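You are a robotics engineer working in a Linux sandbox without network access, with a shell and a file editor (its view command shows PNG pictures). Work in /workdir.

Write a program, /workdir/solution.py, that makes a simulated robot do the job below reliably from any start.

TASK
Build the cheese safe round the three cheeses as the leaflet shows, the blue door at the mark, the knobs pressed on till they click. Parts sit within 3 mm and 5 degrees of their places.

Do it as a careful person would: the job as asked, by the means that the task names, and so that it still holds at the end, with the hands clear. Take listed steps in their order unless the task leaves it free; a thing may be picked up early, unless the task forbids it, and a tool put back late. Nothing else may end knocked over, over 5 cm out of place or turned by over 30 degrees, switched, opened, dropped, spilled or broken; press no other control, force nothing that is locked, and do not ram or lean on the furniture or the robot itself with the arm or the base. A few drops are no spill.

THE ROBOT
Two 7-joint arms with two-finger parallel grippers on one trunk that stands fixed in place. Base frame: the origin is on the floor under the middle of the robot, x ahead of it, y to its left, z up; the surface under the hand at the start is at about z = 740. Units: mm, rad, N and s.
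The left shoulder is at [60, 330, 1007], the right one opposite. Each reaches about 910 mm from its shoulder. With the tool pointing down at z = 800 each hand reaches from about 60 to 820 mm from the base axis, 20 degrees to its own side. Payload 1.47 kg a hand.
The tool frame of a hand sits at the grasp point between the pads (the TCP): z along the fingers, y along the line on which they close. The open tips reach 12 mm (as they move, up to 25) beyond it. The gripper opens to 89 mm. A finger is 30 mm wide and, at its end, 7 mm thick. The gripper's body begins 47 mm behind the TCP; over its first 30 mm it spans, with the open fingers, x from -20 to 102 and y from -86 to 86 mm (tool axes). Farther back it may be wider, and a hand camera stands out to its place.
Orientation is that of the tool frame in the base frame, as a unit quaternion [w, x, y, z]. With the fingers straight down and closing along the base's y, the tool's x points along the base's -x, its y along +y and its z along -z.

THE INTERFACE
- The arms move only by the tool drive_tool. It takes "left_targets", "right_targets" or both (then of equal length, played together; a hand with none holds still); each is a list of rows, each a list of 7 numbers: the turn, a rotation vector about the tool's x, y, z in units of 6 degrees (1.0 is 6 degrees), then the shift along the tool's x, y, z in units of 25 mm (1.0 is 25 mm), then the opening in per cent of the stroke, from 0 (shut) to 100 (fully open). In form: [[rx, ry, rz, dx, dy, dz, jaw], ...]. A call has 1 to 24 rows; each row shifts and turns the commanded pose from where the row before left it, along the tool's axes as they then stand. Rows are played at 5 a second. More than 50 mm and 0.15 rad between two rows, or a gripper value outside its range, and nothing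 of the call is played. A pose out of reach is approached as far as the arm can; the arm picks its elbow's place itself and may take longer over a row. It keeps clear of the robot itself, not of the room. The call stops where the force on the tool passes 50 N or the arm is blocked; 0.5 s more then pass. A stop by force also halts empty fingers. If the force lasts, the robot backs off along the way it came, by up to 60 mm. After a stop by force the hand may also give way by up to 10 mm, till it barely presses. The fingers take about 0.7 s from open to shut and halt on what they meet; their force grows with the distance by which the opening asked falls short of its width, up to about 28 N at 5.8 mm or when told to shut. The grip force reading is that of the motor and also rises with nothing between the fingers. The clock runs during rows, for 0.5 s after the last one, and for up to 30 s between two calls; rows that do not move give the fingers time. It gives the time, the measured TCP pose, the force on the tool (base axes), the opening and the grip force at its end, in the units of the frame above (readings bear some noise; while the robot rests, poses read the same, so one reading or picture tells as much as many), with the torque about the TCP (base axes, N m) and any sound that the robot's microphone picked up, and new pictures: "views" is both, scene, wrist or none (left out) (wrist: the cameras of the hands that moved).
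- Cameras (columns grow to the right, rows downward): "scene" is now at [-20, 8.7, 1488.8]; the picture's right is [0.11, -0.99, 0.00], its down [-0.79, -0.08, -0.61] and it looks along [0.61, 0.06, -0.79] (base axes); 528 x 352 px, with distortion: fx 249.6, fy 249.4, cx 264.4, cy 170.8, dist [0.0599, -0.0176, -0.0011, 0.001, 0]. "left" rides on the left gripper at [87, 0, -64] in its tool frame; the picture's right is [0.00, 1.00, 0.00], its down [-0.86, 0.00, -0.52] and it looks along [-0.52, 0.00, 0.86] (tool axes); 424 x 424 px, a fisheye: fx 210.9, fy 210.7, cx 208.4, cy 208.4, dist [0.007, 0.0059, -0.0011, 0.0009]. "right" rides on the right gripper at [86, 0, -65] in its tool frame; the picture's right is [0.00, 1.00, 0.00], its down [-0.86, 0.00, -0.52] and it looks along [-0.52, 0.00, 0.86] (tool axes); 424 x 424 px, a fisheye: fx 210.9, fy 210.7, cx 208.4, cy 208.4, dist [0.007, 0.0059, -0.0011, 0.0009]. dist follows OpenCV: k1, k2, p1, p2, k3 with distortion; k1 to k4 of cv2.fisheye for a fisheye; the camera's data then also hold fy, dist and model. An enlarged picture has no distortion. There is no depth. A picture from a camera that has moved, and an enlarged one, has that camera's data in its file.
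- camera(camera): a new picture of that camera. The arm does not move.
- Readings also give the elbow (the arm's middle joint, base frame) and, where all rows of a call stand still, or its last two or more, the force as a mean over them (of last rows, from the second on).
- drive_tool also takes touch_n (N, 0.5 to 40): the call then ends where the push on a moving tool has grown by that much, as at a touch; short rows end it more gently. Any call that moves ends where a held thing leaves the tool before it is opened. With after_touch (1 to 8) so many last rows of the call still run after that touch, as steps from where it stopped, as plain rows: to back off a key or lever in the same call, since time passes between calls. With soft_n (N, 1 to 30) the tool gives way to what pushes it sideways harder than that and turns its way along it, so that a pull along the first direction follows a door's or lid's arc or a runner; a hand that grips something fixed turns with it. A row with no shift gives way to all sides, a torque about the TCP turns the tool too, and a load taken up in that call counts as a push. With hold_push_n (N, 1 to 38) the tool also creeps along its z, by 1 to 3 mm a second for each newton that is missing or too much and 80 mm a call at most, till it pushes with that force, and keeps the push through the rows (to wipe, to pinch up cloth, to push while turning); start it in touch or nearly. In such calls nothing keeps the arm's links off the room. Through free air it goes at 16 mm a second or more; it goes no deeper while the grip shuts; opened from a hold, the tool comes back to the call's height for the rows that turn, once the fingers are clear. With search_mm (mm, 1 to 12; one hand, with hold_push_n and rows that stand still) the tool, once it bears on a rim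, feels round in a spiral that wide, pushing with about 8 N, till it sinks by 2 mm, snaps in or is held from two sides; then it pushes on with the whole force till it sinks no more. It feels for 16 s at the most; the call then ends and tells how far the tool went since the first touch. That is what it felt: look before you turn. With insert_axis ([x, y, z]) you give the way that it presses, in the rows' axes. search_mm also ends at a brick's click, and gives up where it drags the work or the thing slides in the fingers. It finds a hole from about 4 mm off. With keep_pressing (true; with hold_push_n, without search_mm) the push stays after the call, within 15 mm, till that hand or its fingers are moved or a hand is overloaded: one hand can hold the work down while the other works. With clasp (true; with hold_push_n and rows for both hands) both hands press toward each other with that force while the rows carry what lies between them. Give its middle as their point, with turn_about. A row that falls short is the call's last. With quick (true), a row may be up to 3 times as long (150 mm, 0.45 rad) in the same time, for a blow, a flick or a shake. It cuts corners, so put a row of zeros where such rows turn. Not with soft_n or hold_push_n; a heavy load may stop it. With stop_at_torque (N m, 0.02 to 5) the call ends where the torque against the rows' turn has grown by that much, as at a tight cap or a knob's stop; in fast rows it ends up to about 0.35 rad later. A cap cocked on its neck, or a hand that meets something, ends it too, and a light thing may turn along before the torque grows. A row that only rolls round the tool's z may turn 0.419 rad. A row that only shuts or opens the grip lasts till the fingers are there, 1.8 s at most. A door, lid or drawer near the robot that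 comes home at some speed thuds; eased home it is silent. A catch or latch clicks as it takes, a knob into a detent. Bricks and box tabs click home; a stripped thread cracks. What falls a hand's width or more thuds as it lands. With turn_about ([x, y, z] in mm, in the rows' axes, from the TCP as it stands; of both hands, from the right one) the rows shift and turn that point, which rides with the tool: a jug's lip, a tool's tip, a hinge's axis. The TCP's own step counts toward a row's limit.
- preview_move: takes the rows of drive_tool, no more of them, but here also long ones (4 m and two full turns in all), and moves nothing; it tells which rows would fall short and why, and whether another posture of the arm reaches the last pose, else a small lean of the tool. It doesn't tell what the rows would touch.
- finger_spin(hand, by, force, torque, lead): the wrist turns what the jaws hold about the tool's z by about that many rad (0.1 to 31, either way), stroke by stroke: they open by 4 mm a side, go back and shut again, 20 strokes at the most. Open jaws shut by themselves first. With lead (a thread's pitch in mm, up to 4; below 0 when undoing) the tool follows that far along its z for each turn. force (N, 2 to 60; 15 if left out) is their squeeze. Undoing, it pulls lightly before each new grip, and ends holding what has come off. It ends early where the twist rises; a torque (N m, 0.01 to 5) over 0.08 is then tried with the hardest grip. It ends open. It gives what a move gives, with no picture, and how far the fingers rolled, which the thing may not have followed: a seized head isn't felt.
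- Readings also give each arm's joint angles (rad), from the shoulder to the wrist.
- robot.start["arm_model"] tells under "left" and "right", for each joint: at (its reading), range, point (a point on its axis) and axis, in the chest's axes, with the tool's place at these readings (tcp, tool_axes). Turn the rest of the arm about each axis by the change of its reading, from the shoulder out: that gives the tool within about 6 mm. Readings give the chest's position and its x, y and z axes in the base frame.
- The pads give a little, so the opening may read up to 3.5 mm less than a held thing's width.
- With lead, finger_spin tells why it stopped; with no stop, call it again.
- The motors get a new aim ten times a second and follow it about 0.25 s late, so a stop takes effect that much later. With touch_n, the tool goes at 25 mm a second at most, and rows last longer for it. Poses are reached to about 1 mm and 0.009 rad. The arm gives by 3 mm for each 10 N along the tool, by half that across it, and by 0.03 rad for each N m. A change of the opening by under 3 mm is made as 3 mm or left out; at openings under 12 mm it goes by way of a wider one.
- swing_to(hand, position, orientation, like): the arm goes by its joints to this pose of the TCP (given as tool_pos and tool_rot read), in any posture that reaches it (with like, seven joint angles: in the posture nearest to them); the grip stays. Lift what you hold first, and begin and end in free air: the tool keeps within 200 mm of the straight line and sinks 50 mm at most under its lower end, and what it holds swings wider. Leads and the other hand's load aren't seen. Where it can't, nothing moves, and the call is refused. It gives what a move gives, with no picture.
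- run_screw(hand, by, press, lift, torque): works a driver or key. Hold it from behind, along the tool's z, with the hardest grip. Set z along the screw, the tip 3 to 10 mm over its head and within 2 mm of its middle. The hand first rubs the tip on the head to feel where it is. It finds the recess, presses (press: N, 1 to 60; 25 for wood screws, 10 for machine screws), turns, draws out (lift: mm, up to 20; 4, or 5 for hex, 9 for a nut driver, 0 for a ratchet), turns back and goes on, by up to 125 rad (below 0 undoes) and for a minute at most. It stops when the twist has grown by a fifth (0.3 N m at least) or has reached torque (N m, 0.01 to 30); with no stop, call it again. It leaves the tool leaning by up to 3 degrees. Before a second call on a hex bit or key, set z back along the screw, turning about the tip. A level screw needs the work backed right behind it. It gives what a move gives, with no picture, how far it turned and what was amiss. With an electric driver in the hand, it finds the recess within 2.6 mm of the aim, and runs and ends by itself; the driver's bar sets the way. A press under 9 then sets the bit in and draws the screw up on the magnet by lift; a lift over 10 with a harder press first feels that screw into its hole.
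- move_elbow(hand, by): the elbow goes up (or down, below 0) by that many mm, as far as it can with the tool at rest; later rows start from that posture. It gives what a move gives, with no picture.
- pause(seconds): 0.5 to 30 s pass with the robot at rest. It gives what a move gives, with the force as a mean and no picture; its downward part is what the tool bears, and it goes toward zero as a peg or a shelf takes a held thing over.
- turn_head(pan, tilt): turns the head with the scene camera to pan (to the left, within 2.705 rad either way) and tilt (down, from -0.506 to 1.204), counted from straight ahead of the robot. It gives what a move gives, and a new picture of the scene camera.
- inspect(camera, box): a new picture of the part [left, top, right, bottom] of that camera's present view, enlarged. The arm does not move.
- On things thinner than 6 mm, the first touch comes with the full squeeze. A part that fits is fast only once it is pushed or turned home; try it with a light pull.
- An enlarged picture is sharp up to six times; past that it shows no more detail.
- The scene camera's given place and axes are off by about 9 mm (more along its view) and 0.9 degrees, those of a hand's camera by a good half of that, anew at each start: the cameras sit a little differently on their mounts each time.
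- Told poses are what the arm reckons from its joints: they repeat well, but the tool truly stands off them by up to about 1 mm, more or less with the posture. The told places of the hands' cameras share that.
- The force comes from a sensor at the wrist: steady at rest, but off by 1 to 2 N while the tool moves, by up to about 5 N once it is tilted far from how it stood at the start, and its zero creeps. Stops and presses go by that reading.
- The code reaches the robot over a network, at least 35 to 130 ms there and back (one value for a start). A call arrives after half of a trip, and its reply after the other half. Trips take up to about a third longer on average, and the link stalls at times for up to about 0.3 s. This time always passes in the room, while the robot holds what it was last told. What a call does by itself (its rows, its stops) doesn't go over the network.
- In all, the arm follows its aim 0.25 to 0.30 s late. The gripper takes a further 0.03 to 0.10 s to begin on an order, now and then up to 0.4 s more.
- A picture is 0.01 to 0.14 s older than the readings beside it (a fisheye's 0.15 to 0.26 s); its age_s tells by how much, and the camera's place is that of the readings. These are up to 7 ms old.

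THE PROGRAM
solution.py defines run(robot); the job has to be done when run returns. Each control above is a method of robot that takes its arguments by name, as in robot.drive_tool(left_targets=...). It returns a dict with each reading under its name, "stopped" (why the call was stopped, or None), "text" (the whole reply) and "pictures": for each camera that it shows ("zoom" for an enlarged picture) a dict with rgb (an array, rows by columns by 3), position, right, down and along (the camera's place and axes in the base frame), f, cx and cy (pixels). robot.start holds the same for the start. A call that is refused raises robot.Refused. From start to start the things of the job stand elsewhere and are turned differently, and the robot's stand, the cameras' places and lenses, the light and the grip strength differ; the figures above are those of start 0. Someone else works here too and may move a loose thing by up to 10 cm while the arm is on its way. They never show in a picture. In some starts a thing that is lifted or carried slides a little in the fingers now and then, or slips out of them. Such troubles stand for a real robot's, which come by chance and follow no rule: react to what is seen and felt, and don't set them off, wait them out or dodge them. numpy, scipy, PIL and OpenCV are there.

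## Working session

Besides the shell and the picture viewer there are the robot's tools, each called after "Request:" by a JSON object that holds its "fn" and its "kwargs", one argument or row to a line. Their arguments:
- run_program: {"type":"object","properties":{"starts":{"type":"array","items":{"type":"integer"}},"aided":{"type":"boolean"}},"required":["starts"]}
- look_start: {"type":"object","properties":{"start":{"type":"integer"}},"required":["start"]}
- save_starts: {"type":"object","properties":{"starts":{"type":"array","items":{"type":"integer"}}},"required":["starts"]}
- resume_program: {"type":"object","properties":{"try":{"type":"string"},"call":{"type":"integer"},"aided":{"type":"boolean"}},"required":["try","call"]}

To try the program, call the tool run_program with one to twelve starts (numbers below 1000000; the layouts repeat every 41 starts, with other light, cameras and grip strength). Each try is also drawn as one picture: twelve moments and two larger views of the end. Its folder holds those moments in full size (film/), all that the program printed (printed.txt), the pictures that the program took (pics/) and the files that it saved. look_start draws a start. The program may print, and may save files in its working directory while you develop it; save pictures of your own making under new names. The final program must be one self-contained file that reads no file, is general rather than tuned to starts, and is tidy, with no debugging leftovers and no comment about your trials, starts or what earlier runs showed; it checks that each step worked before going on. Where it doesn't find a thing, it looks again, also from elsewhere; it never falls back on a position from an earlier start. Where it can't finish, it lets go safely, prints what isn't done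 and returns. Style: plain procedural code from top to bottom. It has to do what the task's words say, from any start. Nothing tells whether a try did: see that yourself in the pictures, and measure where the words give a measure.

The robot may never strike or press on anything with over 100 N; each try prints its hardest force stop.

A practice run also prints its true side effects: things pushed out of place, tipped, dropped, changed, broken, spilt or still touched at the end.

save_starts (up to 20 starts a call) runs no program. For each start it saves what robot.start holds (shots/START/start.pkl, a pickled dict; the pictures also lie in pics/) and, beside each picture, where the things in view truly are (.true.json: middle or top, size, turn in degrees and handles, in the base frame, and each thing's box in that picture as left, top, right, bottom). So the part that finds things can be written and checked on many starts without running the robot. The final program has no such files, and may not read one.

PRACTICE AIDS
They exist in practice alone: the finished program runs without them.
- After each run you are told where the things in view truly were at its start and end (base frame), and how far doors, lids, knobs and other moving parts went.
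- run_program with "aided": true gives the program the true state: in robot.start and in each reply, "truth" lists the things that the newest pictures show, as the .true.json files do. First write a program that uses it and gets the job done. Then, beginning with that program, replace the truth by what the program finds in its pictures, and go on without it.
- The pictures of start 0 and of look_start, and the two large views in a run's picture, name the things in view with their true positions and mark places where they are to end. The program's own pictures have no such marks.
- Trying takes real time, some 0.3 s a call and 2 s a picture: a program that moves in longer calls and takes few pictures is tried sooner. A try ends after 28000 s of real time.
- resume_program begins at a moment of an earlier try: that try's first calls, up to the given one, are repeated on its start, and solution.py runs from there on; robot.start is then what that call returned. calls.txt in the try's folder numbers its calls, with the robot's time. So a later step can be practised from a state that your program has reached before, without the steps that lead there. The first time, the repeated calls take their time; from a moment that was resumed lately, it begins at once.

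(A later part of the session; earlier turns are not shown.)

```bash
cd /workdir && cat src/g_steps.py
```

```text
# ---------------------------------------------------------------- handling

def take_turn(hand):
    """Let one hand work, with the other out of its way and its camera measured."""
    if link["at work"] != hand or twisted(hand):
        park(link["at work"])
    link["at work"] = hand
    if not mount[hand].any():
        calibrate(hand)


def hover(hand, pose, height):
    goal = within_reach(hand, raised(pose, height), 4.0)
    if hand not in load or load[hand][0] not in KNOBS:
        travel(hand, goal)
    elif drive(hand, low_way(hand, goal), 36.0):
        raise Trouble("the %s hand was stopped on its way" % hand)


def take(hand, name, grasp):
    """Grip a thing whose place is known, and lift it free."""
    width, wide, above, free, _ = handling(kind_of(name), grasp)
    pose = things[name] @ grasp
    travel(hand, raised(pose, above))
    if drive(hand, [pose], 5.0, touch_n=6.0):
        early = tool(hand)[2, 3] - pose[2, 3]
        rise(hand, above - early if early > 6 else 2.5)
        if early > 6:
            raise Trouble("the fingers met something on their way to the %s" % kind_of(name))
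    set_jaw(hand, LIGHT_GRIP.get(kind_of(name), 0.0))
    if empty(hand, kind_of(name)) or not -4.5 < opening(hand) - width < (10.0 if lying(name) else 3.0):
        let_go(hand, wide, above)
        raise Trouble("the fingers missed the %s" % kind_of(name))
    held = inv(tool(hand)) @ things[name]
    held[1, 3] = inv(grasp)[1, 3]
    load[hand], link["taken from"] = (name, held), (things.pop(name), seat.pop(name, None))
    link.setdefault(("home", name), link["taken from"])
    fallen.discard(name)
    if rise(hand, free, 10.0):
        raise Trouble("the %s does not come free" % kind_of(name))


def pick_up(names, goal, hands):
    """Take one of some like things, by a grasp that suits its goal. One that has toppled is first stood up."""
    if not names:
        raise Trouble("a part is not to be found")
    for _ in range(9):
        toppled = [name for name in names if lying(name)][:1]
        _, hand, name, pose = choose_grasp(toppled, None, SHOULDER) if toppled else choose_grasp(names, goal, hands)
        if hand is None:
            raise Trouble("no hand can take a %s to its place" % kind_of(names[0]))
        grasp = inv(things[name]) @ pose
        jaw[hand], above = handling(kind_of(name), grasp)[1:3]
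        take_turn(hand)
        hover(hand, things[name] @ grasp, 170 if name == "roof" or (toppled and name in POSTS) else above)
        if not locate(hand, name):
            continue
        if apart(things[name] @ grasp, pose) < 1.5 or room_for(body_of(hand), things[name] @ grasp, all_but(name)) > 2:
            take(hand, name, grasp)
            if not toppled:
                return hand
            stand_up(hand)
    raise Trouble("the %s does not stay in place" % kind_of(name))


def stand_up(hand):
    """Take the held thing, which had toppled, to a free place and tip it toward upright there.
    If the grasp does not allow that, lay it down so that it can be taken better.
    The tool is tipped only while it faces sideways: in line with the forearm, the wrist would flip over."""
    name, held = load[hand]
    kind, lean = kind_of(name), 90 if name in POSTS else lean_of(link["taken from"][0])
    width, wide, above = HANDLING[kind][:3]
    place = free_place(hand, name, tool(hand), [things["base"]])
    facing, hold = place @ frame(yaw=heading(hand, grip(*place[:3, 3]))), pinch(2, width, 0, 63)
    if lean_of(hold @ held) < lean - 70:
        hold = resting(kind, 0) @ inv(held) if kind == "post" else hold
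        tip, turns = 63, (90, -90, 105, -105, 120, -120)
    else:
        hold, tip = resting(kind, lean) @ inv(held), 0
        turns = sorted(range(-160, 180, 20), key=lambda turn: best_pose(
            hand, [facing @ frame(yaw=turn) @ LYING_GRIPS[kind][0][1]], above, wide, all_but())[0])[:6]
    cost, pose = best_pose(hand, [facing @ frame(yaw=turn) @ hold for turn in turns], 30, wide, all_but())
    if cost >= BARRED:
        raise Trouble("there is no room to stand the %s up" % kind)
    steep = raised(pose @ pitch(-tip), above)
    hover(hand, steep, 0)
    hover(hand, pose, 30)
    stand_on_table(hand, upright(pose @ held, TABLE + resting(kind, 0)[2, 3]) if tip else pose @ held, 30)
    fallen.add(name)
    hover(hand, steep, 10)


def let_go(hand, wide, above):
    load.pop(hand, None)
    set_jaw(hand, wide)
    hold = within_reach(hand, raised(tool(hand), above), 2.0)
    drive(hand, [hold], 20.0)


def release(hand, pose, holder=None):
    """Leave the held thing standing at a pose."""
    name, held = load[hand]
    things[name] = pose
    if holder:
        seat[name] = holder
    let_go(hand, *handling(kind_of(name), inv(held))[1:3])
    return name


def settle(hand, goal, point=(0, 0, 0), within=(0.6, 0.6, 1.0)):
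    """Bring the held thing to a pose, so that one point of it is true within some mm along the thing's axes."""
    held = load[hand][1]
    drive(hand, [goal @ inv(held)], 15.0)
    for _ in range(7):
        miss = apply(goal, point) - apply(tool(hand) @ held, point)
        if (np.abs(miss @ goal[:3, :3]) < within).all():
            break
        drive(hand, [frame(*miss) @ tool(hand)])


def lower(hand, goal, touch):
    """Lower the held thing till it bears. Tells how far above its goal it stays."""
    held = load[hand][1]
    rise(hand, goal[2, 3] - 10.0 - (tool(hand) @ held)[2, 3], 4.0, touch_n=touch)
    return (tool(hand) @ held)[2, 3] - goal[2, 3]


def set_in(hand, goal, clear, touch, point=(0, 0, 0), holder="base"):
    """Lower the held thing into its place from `clear` mm above it. Where it bears too early, try round about."""
    for x, y in [(0, 0), (0, 0), *circle(0, 0, 2.7, 0, 6)[[0, 2, 4, 1, 3, 5], :2]]:
        settle(hand, raised(goal @ frame(x, y), clear), point)
        height = lower(hand, goal, touch)
        if height < 3.5:
            return release(hand, goal, holder)
        rise(hand, max(clear - height, 0.0) + 5.0)
        measure_load(hand)
    raise Trouble("the %s does not go into its place" % kind_of(load[hand][0]))


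def present(hand, pose):
    """Hold a sheet near a pose, turned so that the head sees its face, and see from there how it hangs."""
    if not edge_on(hand):
        return
    head, grasp = eye_of(link["head"]), inv(load[hand][1])
    way = (head - pose)[:3, 3] / np.linalg.norm((head - pose)[:3, 3])
    turned = [pose @ frame(yaw=turn) for turn in (0, 12, -12, 24, -24, 36, -36)]
    hover(hand, max(turned, key=lambda at: min(abs(way @ at[:3, 1]), 0.35) - (abs(wrist_turn(hand, at @ grasp)) > 150)) @ grasp, 20)
    call("pause", seconds=0.5)
    search_load(hand, zoom("scene", head, corners_of(carried(), 25)), [1.5, 1, 1.5, 0.5, 1.5, 0.5])
    name, held = load[hand]
    risen = (tool(hand) @ (held - inv(grasp)))[2, 3]   # nothing slides upward: a small rise is the camera's error
    load[hand] = name, between_pads(inv(tool(hand)) @ raised(tool(hand) @ held, -np.clip(risen, 0.0, 4.0)))


def bring(hand, place, inward=0.0):
    """Carry the held thing over a place on the base, or some mm inward of it, and see how it hangs.
    Gives the place, turned as the thing will stand in it."""
    name, held = load[hand]
    cost, pose = best_delivery(hand, [name], things["base"] @ place, inv(held))
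    if cost >= BARRED:
        raise Trouble("the %s hand cannot bring the %s to its place" % (hand, kind_of(name)))
    height = KNOB_LIFT + 6 if name in KNOBS else HANDLING[kind_of(name)][4]
    waiting = frame(*things["base"][:3, :2] @ place[:2, 3] * -inward / 80) @ raised(pose @ held, height)
    present(hand, waiting)
    hover(hand, waiting @ inv(load[hand][1]), 0)
    measure_load(hand)
    return inv(things["base"]) @ pose @ held


def sight(hand, name, place, points):
    """Measure the base or the roof in a picture of some points round a place. Gives the picture."""
    pic = look(hand, apply(things["base"] @ place, points))
    if not locate(hand, name, pic):
        raise Trouble("the %s has moved" % name)
    return pic


def stand_on_table(hand, goal, height):
    """Lower the held thing from some height over a place on the table till it bears, and let go of it."""
    rise(hand, -height - 6.0, 3.0, touch_n=3.0)
    release(hand, goal)


def set_down(hand, goal, holder=None):
    """Stand the held thing on the table or in its rack."""
    name, held = load[hand]
    goal = best_hold(hand, kind_of(name), goal, inv(held), 40, all_but(holder))[1] @ held
    height = KNOB_LIFT if name in KNOBS else 45
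    present(hand, raised(goal, 60))
    hover(hand, goal @ inv(load[hand][1]), height)
    if holder is None:
        return stand_on_table(hand, goal, height)
    measure_load(hand)
    if holder != "panel rack":
        return set_in(hand, goal, HANDLING[kind_of(name)][3], 4.0, holder=holder)
    thread(hand, raised(goal, 22), 73.5, 10)
    lower(hand, goal, 8.0)
    return release(hand, goal, holder)


def slide_base(path):
    """Pinch the base from above and slide it along a path."""
    _, hand, width, grasp = sliding_grip(path)
    if hand is None:
        raise Trouble("no hand can slide the base")
    if width < 10:   # held by a single wall, the base may swing: it is only drawn a little nearer
        path = path[:2] + [pose for pose in path[2:]
                           if apart(pose, path[0]) < 55 and abs(wrap(yaw_of(pose) - yaw_of(path[0]))) < 15]
    take_turn(hand)
    jaw[hand] = width + 22.0
    hover(hand, things["base"] @ grasp, 120)
    if not locate(hand, "base"):
        return
    pose = things["base"] @ grasp
    travel(hand, raised(pose, 16))
    if drive(hand, [raised(pose, 3)], 4.0, touch_n=5.0):
        raise Trouble("the fingers met something on their way to the base")
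    set_jaw(hand, width + 7.0)
    rise(hand, -8, 1.0, touch_n=3.0)
    rise(hand, 1.0 + finger_reach(width) - finger_reach(opening(hand)))
    set_jaw(hand, 0.0)
    if abs(opening(hand) - width) < 4:
        grasp = inv(things["base"]) @ tool(hand)
        for pose in path[1:]:
            if drive(hand, [pose @ grasp], 12.0, touch_n=20.0):
                break
        relocate("base", upright(tool(hand) @ inv(grasp), TABLE))
    let_go(hand, width + 12.0, 30)
    hover(hand, grip(*things["base"][:3, 3], yaw_of(tool(hand))), 220)
    locate(hand, "base")


def put_cheese(hand, place):
    place = bring(hand, place)
    sight(hand, "base", place, lattice([-110, 110], [-110, 110], [0]))
    set_in(hand, things["base"] @ place, 9, 4.0)


def put_post(hand, place):
    place = bring(hand, place)
    sight(hand, "base", place, lattice([-40, 90], [-40, 90], [0]))
    goal = things["base"] @ place
    name = set_in(hand, goal, TENON + 4, 8.0, (0, 0, -TENON))
    if not locate(hand, name) or apart(things[name], goal) > 3:
        raise Trouble("the post does not stand in its socket")


def post_at(pose):
    return min(POSTS, key=lambda name: apart(things[name], pose) if seat.get(name) == "base" else np.inf)


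def mouth_of(goal):
    """The pose midway between the tops of the two grooves that take a sheet, and how far they lie from it."""
    ends = []
    for side in (-1, 1):
        grooves = apply(things[post_at(goal @ frame(80 * side))], [(7, 0, POST_TOP), (0, 7, POST_TOP)])
        ends.append(min(grooves, key=lambda groove: np.linalg.norm(groove - goal[:3, 3])))
    way = ends[1] - ends[0]
    return frame(*(ends[0] + way / 2), np.degrees(np.arctan2(way[1], way[0]))), np.linalg.norm(way) / 2


def dip(hand, corner, depth):
    """Feel, step by step, whether a corner of the held sheet goes down freely by some mm. If it bears, it is
    taken back up. The farther it is from the grip, the lighter is the push that turns the sheet in the fingers."""
    start = tool(hand)
    push, limit = min(1.5, 100 / apart(start, start @ load[hand][1] @ corner)), link["hanging"] + 2.5
    for step in range(depth):
        rise(hand, -1.0)
        if force(hand)[2] > limit:
            break
        if step == 0:
            limit = force(hand)[2] + push
    else:
        return True
    rise(hand, start[2, 3] - tool(hand)[2, 3])
    if force(hand)[2] - link["hanging"] > 2.5:
        raise Trouble("the %s hangs lower than it seemed" % kind_of(load[hand][0]))
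    measure_load(hand)
    return False


def thread(hand, mouth, half, depth):
    """Set the lower corners of the held sheet into their grooves, one after the other, each by a dip of some mm."""
    tip, clear = np.degrees(depth / (2 * HALF_PANEL)), 0.4 * depth
    side = max((-1, 1), key=lambda end: spare_reach(hand, mouth @ pitch(tip * end) @ inv(load[hand][1])))
    first, second = frame(side * HALF_PANEL), frame(-side * HALF_PANEL)
    for inset, across in ((2.3, 0), (3, 0.8), (3, -0.8), (3, 1.6), (3, -1.6), (3.8, 0)):
        corner = mouth @ frame(side * (half - inset), across, clear)
        settle(hand, corner @ pitch((tip + 0.5) * side) @ inv(first), first[:3, 3], (0.7, 0.35, 0.8))
        if dip(hand, first, depth):
            break
    else:
        raise Trouble("the first corner does not find its groove")
    for nudge, swerve in ((0.8, 0), (2.0, 0), (1.5, 0.8), (1.5, -0.8), (1.5, 1.6), (1.5, -1.6), (3.0, 0)):
        corner = mouth @ frame(side * (half + nudge - 2 * HALF_PANEL), across + swerve, clear)
        settle(hand, corner @ twist([0, 0, 0, 0, tip * side, -side * swerve * 0.4]) @ inv(second), second[:3, 3], (0.5, 0.35, 0.8))
        if dip(hand, second, depth):
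            return
    raise Trouble("the second corner does not find its groove")


def lowest(hand):
    return apply(tool(hand), hand_points(opening(hand)))[:, 2].min()


def slide_home(hand, mouth, half, depth):
    """Thread the held sheet into its grooves and slide it down, to the base or till the fingers reach the roof.
    Then let go, and push it home with the shut finger tips."""
    thread(hand, mouth, half, depth)
    goal, (name, held) = mouth @ frame(z=-POST_TOP), load[hand]
    drive(hand, [raised(mouth, -depth - 3) @ inv(held)], 4.0)
    if force(hand)[2] - link["hanging"] > 3.0 or not -8.0 < lower(hand, goal, 12.0) < 40.0:
        raise Trouble("the %s does not go down its grooves" % kind_of(name))
    release(hand, goal, "base")
    wide, top = jaw[hand], goal[2, 3] + SOLIDS[kind_of(name)][-1][1, 2]
    set_jaw(hand, 0.0)
    rise(hand, top - 5.0 - lowest(hand), 4.0, touch_n=6.0)
    proud = lowest(hand) - top
    rise(hand, 20.0)
    set_jaw(hand, wide)
    if abs(proud) > 3.5 or recognise(look(hand), name) is None:
        raise Trouble("the %s does not stand in its grooves" % kind_of(name))


def put_panel(hand, place):
    place = bring(hand, place, 45.0)
    pic = sight(hand, "base", place, lattice([-105, 105], [-25, 25], [0, POST_TOP]))
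    for side in (-80, 80):
        locate(hand, post_at(things["base"] @ place @ frame(side)), pic)
    mouth, half = mouth_of(things["base"] @ place)
    drive(hand, [raised(mouth, 14) @ inv(load[hand][1])], 20.0)
    slide_home(hand, mouth, half, 10)


def inspect_safe(hand):
    """Measure the base and its posts from above with the empty hand."""
    take_turn(hand)
    for _ in range(3):
        middle = things["base"][:3, 3]
        hover(hand, grip(*middle, heading(hand, grip(*middle))) @ frame(-20), 290)
        pic = look(hand, corners_of(solids_of(["base"] + riders("base")), 10))
        if locate(hand, "base", pic):
            break
    for name in POSTS:
        pose = recognise(pic, name)
        things[name] = things[name] if pose is None else pose


def put_roof(hand, place):
    bring(hand, place)
    pins = np.array([apply(things[post_at(things["base"] @ corner)], (*PIN, 0)) for corner in PLACES["post"]])
    way = pins[1] + pins[2] - pins[0] - pins[3] + np.cross(pins[2] + pins[3] - pins[0] - pins[1], [0, 0, 1])
    goal = frame(*pins.mean(0), np.degrees(np.arctan2(way[1], way[0]))) @ frame(z=POST_TOP)
    set_in(hand, goal, PIN_TOP - POST_TOP + 4, 10.0)
    hover(hand, tool(hand), 130)
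    locate(hand, "roof")


def put_knob(hand, place):
    place = bring(hand, place, 32.0)
    sight(hand, "roof", place, lattice([-60, 60], [-60, 60], [0]))
    set_in(hand, things["base"] @ place, 14, 4.0)


def press(name):
    """Press a knob with the shut finger tips, as upright as the arm allows, till it clicks."""
    hand = link["at work"]
    away, top = apart(tool(hand), things[name]) > 40, choose_grasp([name], None, (hand,))[3]
    if top is None:
        raise Trouble("the %s hand does not reach the knob" % hand)
    if away:
        hover(hand, top, 60)
        if not locate(hand, "roof"):
            raise Trouble("the safe has moved")
    top[:3, 3] = raised(things[name], KNOB_TOP)[:3, 3]
    top = top @ frame(z=-finger_reach(0.0))
    travel(hand, raised(top, 12))
    set_jaw(hand, 0.0)
    link["heard"] = ""
    for push in (18.0, 26.0, 34.0):
        rise(hand, -60.0, 3.0, touch_n=push)
        drive(hand, [raised(top, 12)], 10.0)
        if "snap" in link["heard"] or "click" in link["heard"]:
            return
    raise Trouble("the knob does not click")


def put_door(hand, place):
    place = bring(hand, place)
    sight(hand, "roof", place, lattice([-130, 130], [-30, 30], [POST_TOP]))
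    slot = things["base"] @ place @ frame(z=POST_TOP + ROOF_TOP)
    drive(hand, [raised(slot, 12) @ inv(load[hand][1])], 20.0)
    thread(hand, slot, 73.5, 5)
    slide_home(hand, *mouth_of(things["base"] @ place), 5)
```

```bash
cd /workdir && cat src/z_run.py src/d_motion.py; cat dev/t40.py
```

```text
# ---------------------------------------------------------------- the job

def search(pics):
    """Find all that is missing: in the head's pictures first, then from the hands, also behind the safe."""
    survey(pics)
    x, y = things["base"][:2, 3]
    for hand, side in (("right", -1), ("left", 1)):
        for view in ((x + 90, y + 60 * side), (430, 330 * side), (560, 150 * side), (480, -80 * side)):
            if missing():
                take_turn(hand)
                hover(hand, grip(*view, TABLE, heading(hand, grip(*view, TABLE))), 290)
                survey([look(hand)])
    if missing():
        refuted.clear()
        raise Trouble("the %s is not seen" % kind_of(missing()[0]))


def find_kit():
    """Find everything on the table, and learn from the base how the cameras sit."""
    for hand in SHOULDER:
        swing(hand, park_pose(hand), plain_posture(hand, park_pose(hand)))
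    things.clear()
    pics = overview()
    survey(pics)
    if "base" not in things:
        raise Trouble("the base is not seen")
    take_turn("right")
    register_head(pics)
    find_edge(pics)
    for name in loose(list(things)):
        if name != "base":
            forget(name)
    search(pics)
    for name in ("roof", *RACKED):
        refine(pics, name)


def place_base():
    """Slide the base to where both hands reach it well, with what is in its way set aside."""
    for _ in range(6):
        path = choose_site()
        for name in in_the_way(path):
            goal = free_place("right", name, things[name], path)
            set_down(pick_up([name], goal, ("right",)), goal)
        if len(path) > 1:
            slide_base(path)
        if apart(things["base"], path[-1]) < 12 and abs(wrap(yaw_of(things["base"]) - yaw_of(path[-1]))) < 6:
            return
    raise Trouble("the base does not slide to its place")


def install(names, put, place):
    """Take one of some like parts and put it into a place on the base."""
    goal = things["base"] @ place
    link["bound for"] = goal, "base"
    waiting = [name for name in names if name in things and name not in fitted]
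    misplaced = [name for name in waiting if seat.get(name) == "base" or name in fallen]
    hand = link["at work"]
    if hand in load:
        take_turn(hand)
    else:
        hand = pick_up(misplaced or waiting, goal, HANDS[kind_of(names[0])])
    name, _ = load[hand]
    put(hand, place)
    fitted.append(name)


def install_roof():
    if not load and "roof" in things and things["roof"][2, 3] < TABLE + 100:
        inspect_safe("right")
    install(["roof"], put_roof, PLACES["roof"][0])


def clear_hand():
    """Put away what is held, and take the hand out of the way."""
    hand = link["at work"]
    if hand in load:
        name, _ = load[hand]
        if kind_of(name) in ROUND:
            set_down(hand, free_place(hand, name, tool(hand), [things["base"]]))
        else:
            set_down(hand, *link["home", name])
    park(hand)


def look_again():
    """See from the head whether the large things are still in their places, and find what is missing."""
    clear_hand()
    pics = overview()
    for name in loose(["base", "roof", "post rack", "panel rack"]):
        shown = top_of_safe() if name == "base" else name
        if name not in fallen and fit_large(pics[1:], shown)[1] < 0.6 and follow(pics, name):
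            refine(pics, shown)
    search(pics)


def persist(step, *arguments):
    """Do a step. After a mishap, look afresh and try again; a thing still in the hand gets a second try first."""
    for attempt in range(9):
        try:
            if load and lean_of(link["taken from"][0]) > 45:
                stand_up(link["at work"])
            if attempt and step is not find_kit and not (load and attempt % 2 and step is not place_base):
                look_again()
            return step(*arguments)
        except Trouble as trouble:
            reason = trouble
    raise reason


def far_first(kind):
    return sorted(PLACES[kind], key=lambda place: -apart(things["base"] @ place, frame(*SHOULDER["left"])))


def build():
    persist(find_kit)
    persist(place_base)
    for names, put in ((CHEESES, put_cheese), (POSTS, put_post), (PANELS, put_panel)):
        for place in far_first(kind_of(names[0])):
            persist(install, names, put, place)
    persist(install_roof)
    for place in far_first("knob"):
        persist(install, KNOBS, put_knob, place)
        persist(press, fitted[-1])
    persist(install, ["door"], put_door, PLACES["door"][0])


def abandon():
    """Leave what is held on a free part of the table, whichever way it hangs, and take the hand away."""
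    hand = link["at work"]
    if hand in load:
        name, held = load[hand]
        place = free_place(hand, name, tool(hand), [things["base"]])
        pose = frame(*(place - tool(hand) @ held)[:3, 3]) @ tool(hand)
        hover(hand, pose, 90)
        stand_on_table(hand, pose @ held, 90)
    park(hand)


def run(robot):
    wake(robot)
    try:
        build()
    except Trouble as trouble:
        left = [name for name in CHEESES + POSTS + PANELS + ["roof"] + KNOBS + ["door"] if name not in fitted]
        print("Stopped because %s. Not done: %s." % (trouble, ", ".join(left)))
    for finish in (clear_hand, abandon):
        try:
            return finish()
        except Trouble as trouble:
            print("The hand is not yet clear: %s." % trouble)


# ---------------------------------------------------------------- moving

def call(command, **arguments):
    try:
        reply = getattr(link["robot"], command)(**arguments)
    except link["robot"].Refused as refusal:
        raise Trouble("the robot refused: %s" % refusal)
    link["now"].update(reply)
    link["heard"] += " ".join(line for line in reply["text"].splitlines() if line.startswith("heard"))
    return reply


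def tool(hand):
    pose = frame(*link["now"][hand + "_tool_pos"])
    pose[:3, :3] = Rotation.from_quat(np.roll(link["now"][hand + "_tool_rot"], -1)).as_matrix()
    return pose


def opening(hand):
    return link["now"][hand + "_gripper_width"]


def force(hand):
    return np.array(link["now"][hand + "_contact_force"], float)


def wrist_of(hand, pose):
    return pose[..., :3, 3] - HAND_LENGTH * pose[..., :3, 2] - SHOULDER[hand]


def heading(hand, pose):
    wrist = wrist_of(hand, pose)
    return np.degrees(np.arctan2(wrist[..., 1], wrist[..., 0]))


def wrist_turn(hand, pose):
    return wrap(yaw_of(pose) - heading(hand, pose))


def spare_reach(hand, pose):
    wrist = wrist_of(hand, pose)
    along = (wrist * pose[..., :3, 2]).sum(-1)
    return UPPER_ARM + FOREARM - np.hypot(along, np.sqrt((wrist ** 2).sum(-1) - along ** 2) - WRIST_OFFSET)


def within_reach(hand, pose, spare=6.0):
    """The pose, drawn level toward the shoulder as far as the arm needs."""
    inward = frame(yaw=heading(hand, pose))[:3, 0]
    for _ in range(8):
        pose = frame(*inward * min(spare_reach(hand, pose) - spare, 0.0)) @ pose
    return pose


def plain_posture(hand, pose):
    """The joint angles that reach a pose from above with the elbow up."""
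    wrist, side = wrist_of(hand, pose), np.sign(SHOULDER[hand][1])
    out = np.hypot(*wrist[:2]) - WRIST_OFFSET
    span, lean = np.hypot(out, wrist[2]), np.arctan2(out, wrist[2])
    upper = lean - np.arccos((UPPER_ARM ** 2 + span ** 2 - FOREARM ** 2) / (2 * UPPER_ARM * span)) - 0.177
    fore = lean + np.arccos((FOREARM ** 2 + span ** 2 - UPPER_ARM ** 2) / (2 * FOREARM * span)) + 0.223
    return [-side * np.radians(heading(hand, pose)), upper, 0.0, fore - upper, 0.0, np.pi - fore,
            side * np.radians(wrist_turn(hand, pose))]


def swing(hand, pose, like):
    call("swing_to", hand=hand, position=pose[:3, 3].tolist(), like=[float(angle) for angle in like],
         orientation=np.roll(Rotation.from_matrix(pose[:3, :3]).as_quat(), 1).tolist())


def drive(hand, poses, pace=40.0, **options):
    """Take the tool from where it stands through the poses, `pace` mm a row. Tells why it stopped, if it did."""
    rows, here = [], tool(hand)
    for pose in poses:
        whole = untwist(inv(here) @ pose)
        count = int(max(np.linalg.norm(whole[:3]) / pace, np.linalg.norm(whole[3:]) / min(8.4, pace / 2))) + 1
        marks = [between(here, pose, index / count) for index in range(count + 1)]
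        for before, after in zip(marks, marks[1:]):
            step = untwist(inv(before) @ after)
            rows.append(np.r_[step[3:] / 6, step[:3] / 25, np.clip(100 * jaw[hand] / STROKE, 0, 100)].tolist())
        here = pose
    for first in range(0, len(rows), 24):
        reply = call("drive_tool", **{hand + "_targets": rows[first:first + 24]}, **options)
        check_load(hand, reply["stopped"])
        if "out of reach" in reply["text"]:
            swing(hand, tool(hand), reply[hand + "_joint angles"])   # later rows are to count from where the tool is
            return "out of reach"
        if reply["stopped"]:
            return reply["stopped"]
    return None


def empty(hand, kind):
    """Whether the fingers have closed farther than a thing of some kind would let them."""
    return opening(hand) < max(HANDLING[kind][0] / 2, jaw[hand] + 0.9)


def check_load(hand, stopped):
    """Notice if the held thing has left the fingers. Right over a seat, it is likely to have fallen into that;
    anywhere else it has to be searched for."""
    if hand not in load:
        return
    name, held = load[hand]
    if "left the tool" in (stopped or ""):
        call("pause", seconds=0.5)
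    if empty(hand, kind_of(name)):
        link["fell"] = tool(hand) @ held
        for place, holder in (link["taken from"], link["bound for"]):
            if holder and name != "roof" and apart(link["fell"], place) < 8:
                things[name], seat[name] = place, holder
        del load[hand]
        fallen.add(name)
        set_jaw(hand, HANDLING[kind_of(name)][1])
        raise Trouble("the %s slipped out of the fingers" % kind_of(name))


def rise(hand, height, pace=20.0, **options):
    return drive(hand, [raised(tool(hand), height)], pace, **options)


def set_jaw(hand, width):
    jaw[hand] = width
    drive(hand, [tool(hand)])


def hand_points(width):
    return skin(hand_solids(width) + CAMERA_SOLIDS, 14.0)


def body_of(hand):
    """Points on the hand and on what it holds, in the tool's axes."""
    if hand not in load:
        return np.vstack([hand_points(opening(hand)), hand_points(jaw[hand])])
    name, held = load[hand]
    return np.vstack([hand_points(opening(hand)), apply(held, skin(SOLIDS[kind_of(name)], 12.0))])


def room_for(body, pose, solids):
    """How far points that ride with the tool stay from the solids and from all below them, up to 60 mm."""
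    points, room = apply(pose, body), 60.0
    for place, solid in solids:
        middle, size = apply(place, solid.mean(0)), np.abs(place[:3, :3]) @ (solid[1] - solid[0]) / 2
        near = points[(points[:, 2] < middle[2] + size[2] + room) & (np.abs(points - middle)[:, :2] < size[:2] + room).all(1)]
        room = np.min(distance_to(np.maximum(near, [-np.inf, -np.inf, middle[2]]), [(place, solid)]), initial=room)
    return float(room)


def column(hand, pose, height):
    """Poses from one straight up to a height, bent toward the shoulder where the arm ends."""
    spare = min(6.0, spare_reach(hand, pose))
    return [within_reach(hand, raised(pose, up), spare)
            for up in np.linspace(0, height - pose[2, 3], int((height - pose[2, 3]) / 38) + 2)]


def crossing(hand, start, end, gap=38.0):
    """Poses between two, turning the way that the wrist allows."""
    turn = wrist_turn(hand, end) - wrist_turn(hand, start) + heading(hand, end) - heading(hand, start)
    count = int(max(apart(end, start) / gap, abs(turn) / 7.5)) + 1
    unturned = end.copy()
    unturned[:3, :3] = frame(yaw=-turn)[:3, :3] @ end[:3, :3]
    poses = [between(start, unturned, index / count) for index in range(count + 1)]
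    for index, pose in enumerate(poses):
        pose[:3, :3] = frame(yaw=turn * index / count)[:3, :3] @ pose[:3, :3]
    return [within_reach(hand, pose, min(6.0, spare_reach(hand, start), spare_reach(hand, end))) for pose in poses]


def distinct(poses):
    return [pose for before, pose in zip(poses, poses[1:]) if not np.allclose(before, pose, atol=1e-3)]


def travel(hand, goal):
    """Go to a pose by the lowest way that is clear of everything, feeling the way down where it is narrow."""
    start, body, solids = tool(hand), body_of(hand), all_but()
    at_ends = min(room_for(body, start, solids), room_for(body, goal, solids))
    ways = []
    for height in max(start[2, 3], goal[2, 3]) + np.array([0, 20, 45, 75, 110, 150, 200, 260, 320]):
        up, down = column(hand, start, height), column(hand, goal, height)[::-1]
        across = crossing(hand, up[-1], down[0])
        short = len(across) <= 3 and height == max(start[2, 3], goal[2, 3])
        overhead = min(room_for(body, pose, solids) for pose in across) - (min(at_ends - 1, 20) if short else 20)
        spare = min(overhead, min(room_for(body, pose, solids) for pose in up + down) - min(at_ends - 1, 8), 0)
        ways.append((spare, min(overhead - SLIDING_ROOM * (hand in load and not short), 0), up + across, down))
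        if ways[-1][:2] == (0, 0) or height > 1150:
            break
    spare, _, over, down = max(ways, key=lambda way: way[:2])
    if spare < -6 or room_for(body, goal, solids) < 0:
        raise Trouble("no clear way for the %s hand" % hand)
    roomy = len(list(itertools.takewhile(lambda pose: room_for(body, pose, solids) > 11, down[1:]))) + 1
    if (drive(hand, distinct([start] + over + down[:roomy])) or drive(hand, distinct(down[roomy - 1:]), touch_n=8.0)
            or np.linalg.norm(tool(hand)[:3, 3] - goal[:3, 3]) > 8):
        raise Trouble("the %s hand was stopped on its way" % hand)


def park_pose(hand):
    side = np.sign(SHOULDER[hand][1])
    return grip(300, 500 * side, 1100, 90 * side)


def twisted(hand):
    """Whether the arm has wound itself far from the plain posture."""
    return abs(link["now"][hand + "_joint angles"][2]) > 1.4


def park(hand):
    """Take the hand out of the way, and unwind the arm there."""
    try:
        travel(hand, park_pose(hand))
    except Trouble:
        if room_for(body_of(hand), raised(tool(hand), -50), all_but()) < 30:
            raise
    swing(hand, park_pose(hand), plain_posture(hand, park_pose(hand)))


exec(open('/workdir/dev/p2.py').read().split("if __name__")[0])
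s=34
things.update(L[s][0]); seat.update(L[s][1]); link['edge']=L[s][2]; print(link['edge'])
for n,p in things.items(): print(n,p[:2,3],round(yaw_of(p)))
path=choose_site(); print([p[:2,3].round() for p in path])
solids = all_but("base", *CHEESES, *KNOBS)
o=[]
for hand in SHOULDER:
  for cost,width,grasp in SLIDING_GRIPS:
    P=np.array(path)@grasp
    o.append((spare_reach(hand,P).min(),hand,width,grasp[:2,3].round(),round(yaw_of(grasp)),np.abs(wrist_turn(hand,P)).max().round(),[round(room_for(hand_points(width+20),p,solids)) for p in P[::2]]))
for x in sorted(o,key=lambda x:-x[0])[:14]: print(x)
```

```bash
cd /workdir && cat dev/hooks.py dev/full.py | head -150; cat dev/p2.py | head -40
```

```text
# ---- dev hooks
import pickle, time, traceback
from PIL import Image
np.set_printoptions(precision=2,suppress=True,linewidth=200)
DBG={'n':0,'calls':0,'save':True,'t0':time.time(),'verbose':True}
def draw(pic,items,k=1.5):
    im=cv2.resize(np.asarray(pic['rgb']),None,fx=k,fy=k,interpolation=cv2.INTER_CUBIC)
    for (kind,pose,edges,others),col in items:
        pts,_=outline(pic,kind,pose,EDGES.get(kind) if edges is None else edges,list(others))
        if len(pts):
            for u in project(pic,eye_of(pic),apply(pose,pts)): cv2.circle(im,tuple(np.rint(((u+.5)*k-.5)*16).astype(int).tolist()),12,col,-1,cv2.LINE_AA,4)
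    return im
_fit=fit
def fit(pics,kind,pose,span,slack=None,edges=None,others=(),pivot=np.eye(4)):
    Q,sh=_fit(pics,kind,pose,span,slack,edges,others,pivot); DBG['n']+=1
    print(f"  [{DBG['calls']}] fit#{DBG['n']} {kind} d{untwist(inv(pose@pivot)@Q@pivot)} share {sh:.2f} at {Q[:3,3]} {yaw_of(Q):.1f}")
    if DBG['save']:
        Image.fromarray(draw(pics[0],[((kind,Q,edges,others),(255,0,255))])).save(f"fit{DBG['n']:03d}.jpg",quality=88)
        slim=[{k:v for k,v in p.items() if k not in('soft','colours')} for p in pics]
        if len(pics)==1: pickle.dump((slim,kind,pose,span,slack,edges,others,pivot,dict(mount)),open(f"fit{DBG['n']:03d}.pkl",'wb'))
    return Q,sh
_call=call
def call(command,**a):
    DBG['calls']+=1
    r=_call(command,**a)
    snd=[l for l in r.get('text','').split('\n') if any(w in l.lower() for w in('sound','click','thud','heard','slid','slip','out of reach'))]
    if (r.get('stopped') and ('as much as was asked' not in r['stopped'] or a.get('touch_n') in (8.0,20.0,6.0))) or snd: print(f"  [{DBG['calls']}] {command} t={r.get('time_s')} stopped={str(r.get('stopped'))[:150]} {snd}")
    return r
def keep(label):
    st=dict(link={k:v for k,v in link.items() if k not in("robot","pans")},jaw=jaw,mount=mount,things=things,seat=seat,load=load,fitted=fitted,calls=DBG['calls'])
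    pickle.dump(st,open(f'state_{label}.pkl','wb')); print(f"== {label}: call {DBG['calls']} t={link['now']['time_s']} real {time.time()-DBG['t0']:.0f} q {np.array(link['now'][link['at work']+'_joint angles'])[:3]}")
def restore(robot,path):
    st=pickle.load(open(path,'rb'))
    for k in('link','jaw','mount','things','seat','load'): globals()[k].update(st[k])
    fitted[:]=st.get('fitted',[]); link.setdefault('bound for',(None,None)); link.setdefault("heard",""); link["pans"]=itertools.cycle((0.1,-0.1,0.0)); link['robot']=robot; DBG['calls']=st['calls']
def show():
    print(' | '.join(f"{n} {p[0,3]:.1f},{p[1,3]:.1f},{yaw_of(p):.1f}" for n,p in things.items()))
def trace(name,extra=lambda *a,**k:''):
    f=globals()[name]
    def g(*a,**k):
        r=f(*a,**k); h=a[0] if a and isinstance(a[0],str) and a[0] in SHOULDER else None
        s=f" pos {tool(h)[:3,3]} F {force(h)} w {opening(h)} g {link['now'][h+'_gripper_force']}" if h else ''
        print(f"  [{DBG['calls']}] {name} t={link['now']['time_s']} {[round(float(x),1) if not isinstance(x,str) else x for x in a if isinstance(x,(str,int,float))]} -> {round(r,2) if isinstance(r,float) else str(r)[:17] if isinstance(r,(str,bool,np.bool_)) else ''}{s} {extra(*a,**k)}")
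        return r
    globals()[name]=g
for n in('set_jaw','lower'): trace(n)
trace('adjust',lambda c,*a:f"{mount[c]} {things['base'][:2,3]} {yaw_of(things['base']):.2f}")
trace('settle',lambda h,goal,point=(0,0,0),*a,**k:f"miss {(apply(goal,point)-apply(tool(h)@load[h][1],point))@goal[:3,:3]} rot {untwist(inv(goal)@tool(h)@load[h][1])[3:]}")
trace('dip'); trace('press')
_mo=mouth_of
def mouth_of(g):
    m,h=_mo(g); print('  mouth',untwist(inv(g)@m),'half',round(h,2)); return m,h
MID={'cheese':18,'post':67.5,'panel':64,'door':83,'knob':10.5,'roof':17}
def tru(pose,kind):
    T=[t for t in link['now'].get('truth',[]) if t['name'].split('_')[0].split(' ')[0]==kind or kind in t['name'] and 'rack' not in t['name']]
    if not T: return ''
    m=(pose@frame(z=MID[kind]))[:3,3]; t=min(T,key=lambda t:np.linalg.norm(np.array(t['centre'])-m))
    return f"truth-belief {np.array(t['centre'])-m}"
_fl=fit_load
def fit_load(*a):
    global fit
    f,fit=fit,_fit
    try: r=_fl(*a)
    finally: fit=f
    DBG['merit']=r[1]; return r
def _note(what,hand,before,pic):
    name,held=load[hand]; DBG['n']+=1
    print(f"  [{DBG['calls']}] {what}#{DBG['n']} {name} slid {untwist(held@inv(before))} merit {DBG['merit']:.2f} {tru(tool(hand)@held,kind_of(name))}")
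    k=kind_of(name); Image.fromarray(draw(pic,[((k,tool(hand)@held,HELD_EDGES.get(k),all_but()),(255,0,255))])).save(f"fit{DBG['n']:03d}.jpg",quality=88)
    pickle.dump(({k:v for k,v in pic.items() if k not in('soft','colours')},hand,name,before,tool(hand),dict(things),dict(mount)),open(f"held{DBG['n']:03d}.pkl",'wb'))
_sl=search_load
def search_load(hand,pic,slack):
    b=load[hand][1]
    try: _sl(hand,pic,slack)
    finally: _note('head' if pic['camera']=='scene' else 'hand',hand,b,pic)
_lk=look
def look(*a):
    DBG['pic']=_lk(*a); return DBG['pic']
_ml=measure_load
def measure_load(hand):
    n,b=load[hand]; _ml(hand)
    if kind_of(n)=='panel': _note('edge',hand,b,DBG['pic'])
_rise=rise
def rise(hand,height,pace=20.0,**o):
    r=_rise(hand,height,pace,**o)
    if o.get('touch_n')==6.0: print(f"  [{DBG['calls']}] pushed: lowest {lowest(hand):.1f} F {force(hand)} tilt {180-lean_of(tool(hand)):.0f}")
    return r
# ---- dev tail
_persist=persist
DBG['step']=0; DBG['skip']=0
def persist(step,*a):
    DBG['step']+=1
    if DBG['step']<=DBG['skip']: return
    label=f"{DBG['step']:02d}"
    what=step.__name__+(' '+kind_of(a[0][0]) if step.__name__=='install' else '')
    print('## step',label,what)
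    r=_persist(step,*a); keep(label)
    if DBG['step']<=2: show()
    return r
_init=Trouble.__init__
def _tinit(self,*a):
    DBG.setdefault('tr',[]).append((DBG['calls'],a[0][:50])); _init(self,*a); fr=traceback.extract_stack()[:-1]
    print(f"!! [{DBG['calls']}] t={link['now']['time_s']} TROUBLE {a} in",' < '.join(f.name for f in fr[::-1][:6]))
Trouble.__init__=_tinit
_cg=choose_grasp
def choose_grasp(names,goal,hands):
    r=_cg(names,goal,hands)
    if goal is not None and r[1]: print(f"  [{DBG['calls']}] grasp cost {r[0]:.1f} {r[1]} {r[2]} at {things[r[2]][:3,3]} tilt {np.degrees(np.arccos(min(1,-r[3][2,2]))):.0f}")
    return r
_cs=choose_site
def choose_site():
    p=_cs(); print('  site',p[-1][:2,3],'from',p[0][:2,3],'turn',round(wrap(yaw_of(p[-1])-yaw_of(p[0]))),'strain',site_strain(p[-1][None]),in_the_way(p)); return p
_fo=follow
def follow(pics,name):
    b=things[name][:2,3].copy(); r=_fo(pics,name); print(f"  [{DBG['calls']}] follow {name} {r} {b} -> {things[name][:2,3]}")
    if DBG['save']: pickle.dump([{k:v for k,v in p.items() if k not in('soft','colours')} for p in pics],open(f"follow{DBG['calls']:03d}.pkl",'wb'))
    return r
_ov=overview
def overview():
    pics=_ov(); pickle.dump([{k:v for k,v in p.items() if k not in('soft','colours')} for p in pics],open(f"survey{DBG['calls']:03d}.pkl",'wb')); return pics
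_run=run
RESUME=None
def run(robot):
    global wake
    if RESUME:
        DBG['skip']=RESUME[1]; wake=lambda r: restore(r,f'/workdir/runs/{RESUME[0]}/state_{RESUME[1]:02d}.pkl')
    try: _run(robot)
    except Exception: traceback.print_exc(file=__import__('sys').stdout); print('!! CRASH')
    show(); print(('.'*999+'\n')*3+'== end',link['now']['time_s'],'real',round(time.time()-DBG['t0']),'fitted',len(fitted),'troubles',DBG.get('tr'))
# offline planner over known layouts, optionally perturbed; reports any part without a grasp
exec(open('/workdir/dev/off.py').read())
link['now']={}; link['at work']='right'
def parkall():
  for h in SHOULDER:
    P=park_pose(h); link['now'][h+'_tool_pos']=P[:3,3]; link['now'][h+'_tool_rot']=np.roll(Rotation.from_matrix(P[:3,:3]).as_quat(),1); link['now'][h+'_gripper_width']=88
parkall()
L=pickle.load(open('/workdir/dev/layouts.pkl','rb'))
def desc(c,h,n,pose):
    if h is None: return 'NONE'
    g=inv(things[n])@pose
    return f"{c:.0f}"+(h[0] if h not in HANDS[kind_of(n)][:1] else '')+('E' if by_ends(n,g) else '')+('X' if kind_of(n)=='panel' and abs(g[0,3])>20 else '')
def plan(tag):
    link['at work']='right'; t=time.time()
    b=things['base']; path=choose_site(); t=time.time()-t; site=path[-1]; bl=in_the_way(path)
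    g=sliding_grip(path) if len(path)>1 else (0,None,None)
    out=f"{tag} site {site[:2,3].round()} yaw {yaw_of(site):.0f} turn {wrap(yaw_of(site)-yaw_of(b)):.0f} strain {site_strain(site[None])[0]:.1f} slide {g[0]:.1f} {g[1]} {g[2]} blk {len(bl)} {t:.0f}s |"
    for n in bl: things[n]=free_place('right',n,things[n],path)
    things['base']=site
    for names in (CHEESES,POSTS,PANELS,['roof'],KNOBS,['door']):
        kind=kind_of(names[0]); todo=list(names); out+=' '+kind[:2]+':'
        for p in sorted(PLACES[kind],key=lambda place:-apart(site@place,frame(*SHOULDER['left']))):
            if kind=='post':
                keepp={n:things[n] for n in todo}; rs=[]
                for q in (0,90,180,270):
                    for n in todo: things[n]=keepp[n]@frame(yaw=q)
                    r=choose_grasp(todo,site@p,HANDS[kind]); rs.append((r[0],desc(*r),r))
                things.update(keepp); _,d,r=max(rs,key=lambda x:x[0]); out+=' '+d
            else:
                r=choose_grasp(todo,site@p,HANDS[kind]); out+=' '+desc(*r)
            n=r[2] or todo[0]; todo.remove(n); things[n]=site@p; seat[n]='base'; fitted.append(n); link['at work']=r[1] or link['at work']
    print(out,flush=True)
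if __name__=='__main__':
  for s in (map(int,sys.argv[1:]) if sys.argv[1:] else sorted(L)):
    things.clear(); seat.clear(); fitted.clear(); things.update(L[s][0]); seat.update(L[s][1]); link['edge']=L[s][2]
    plan(s)
```

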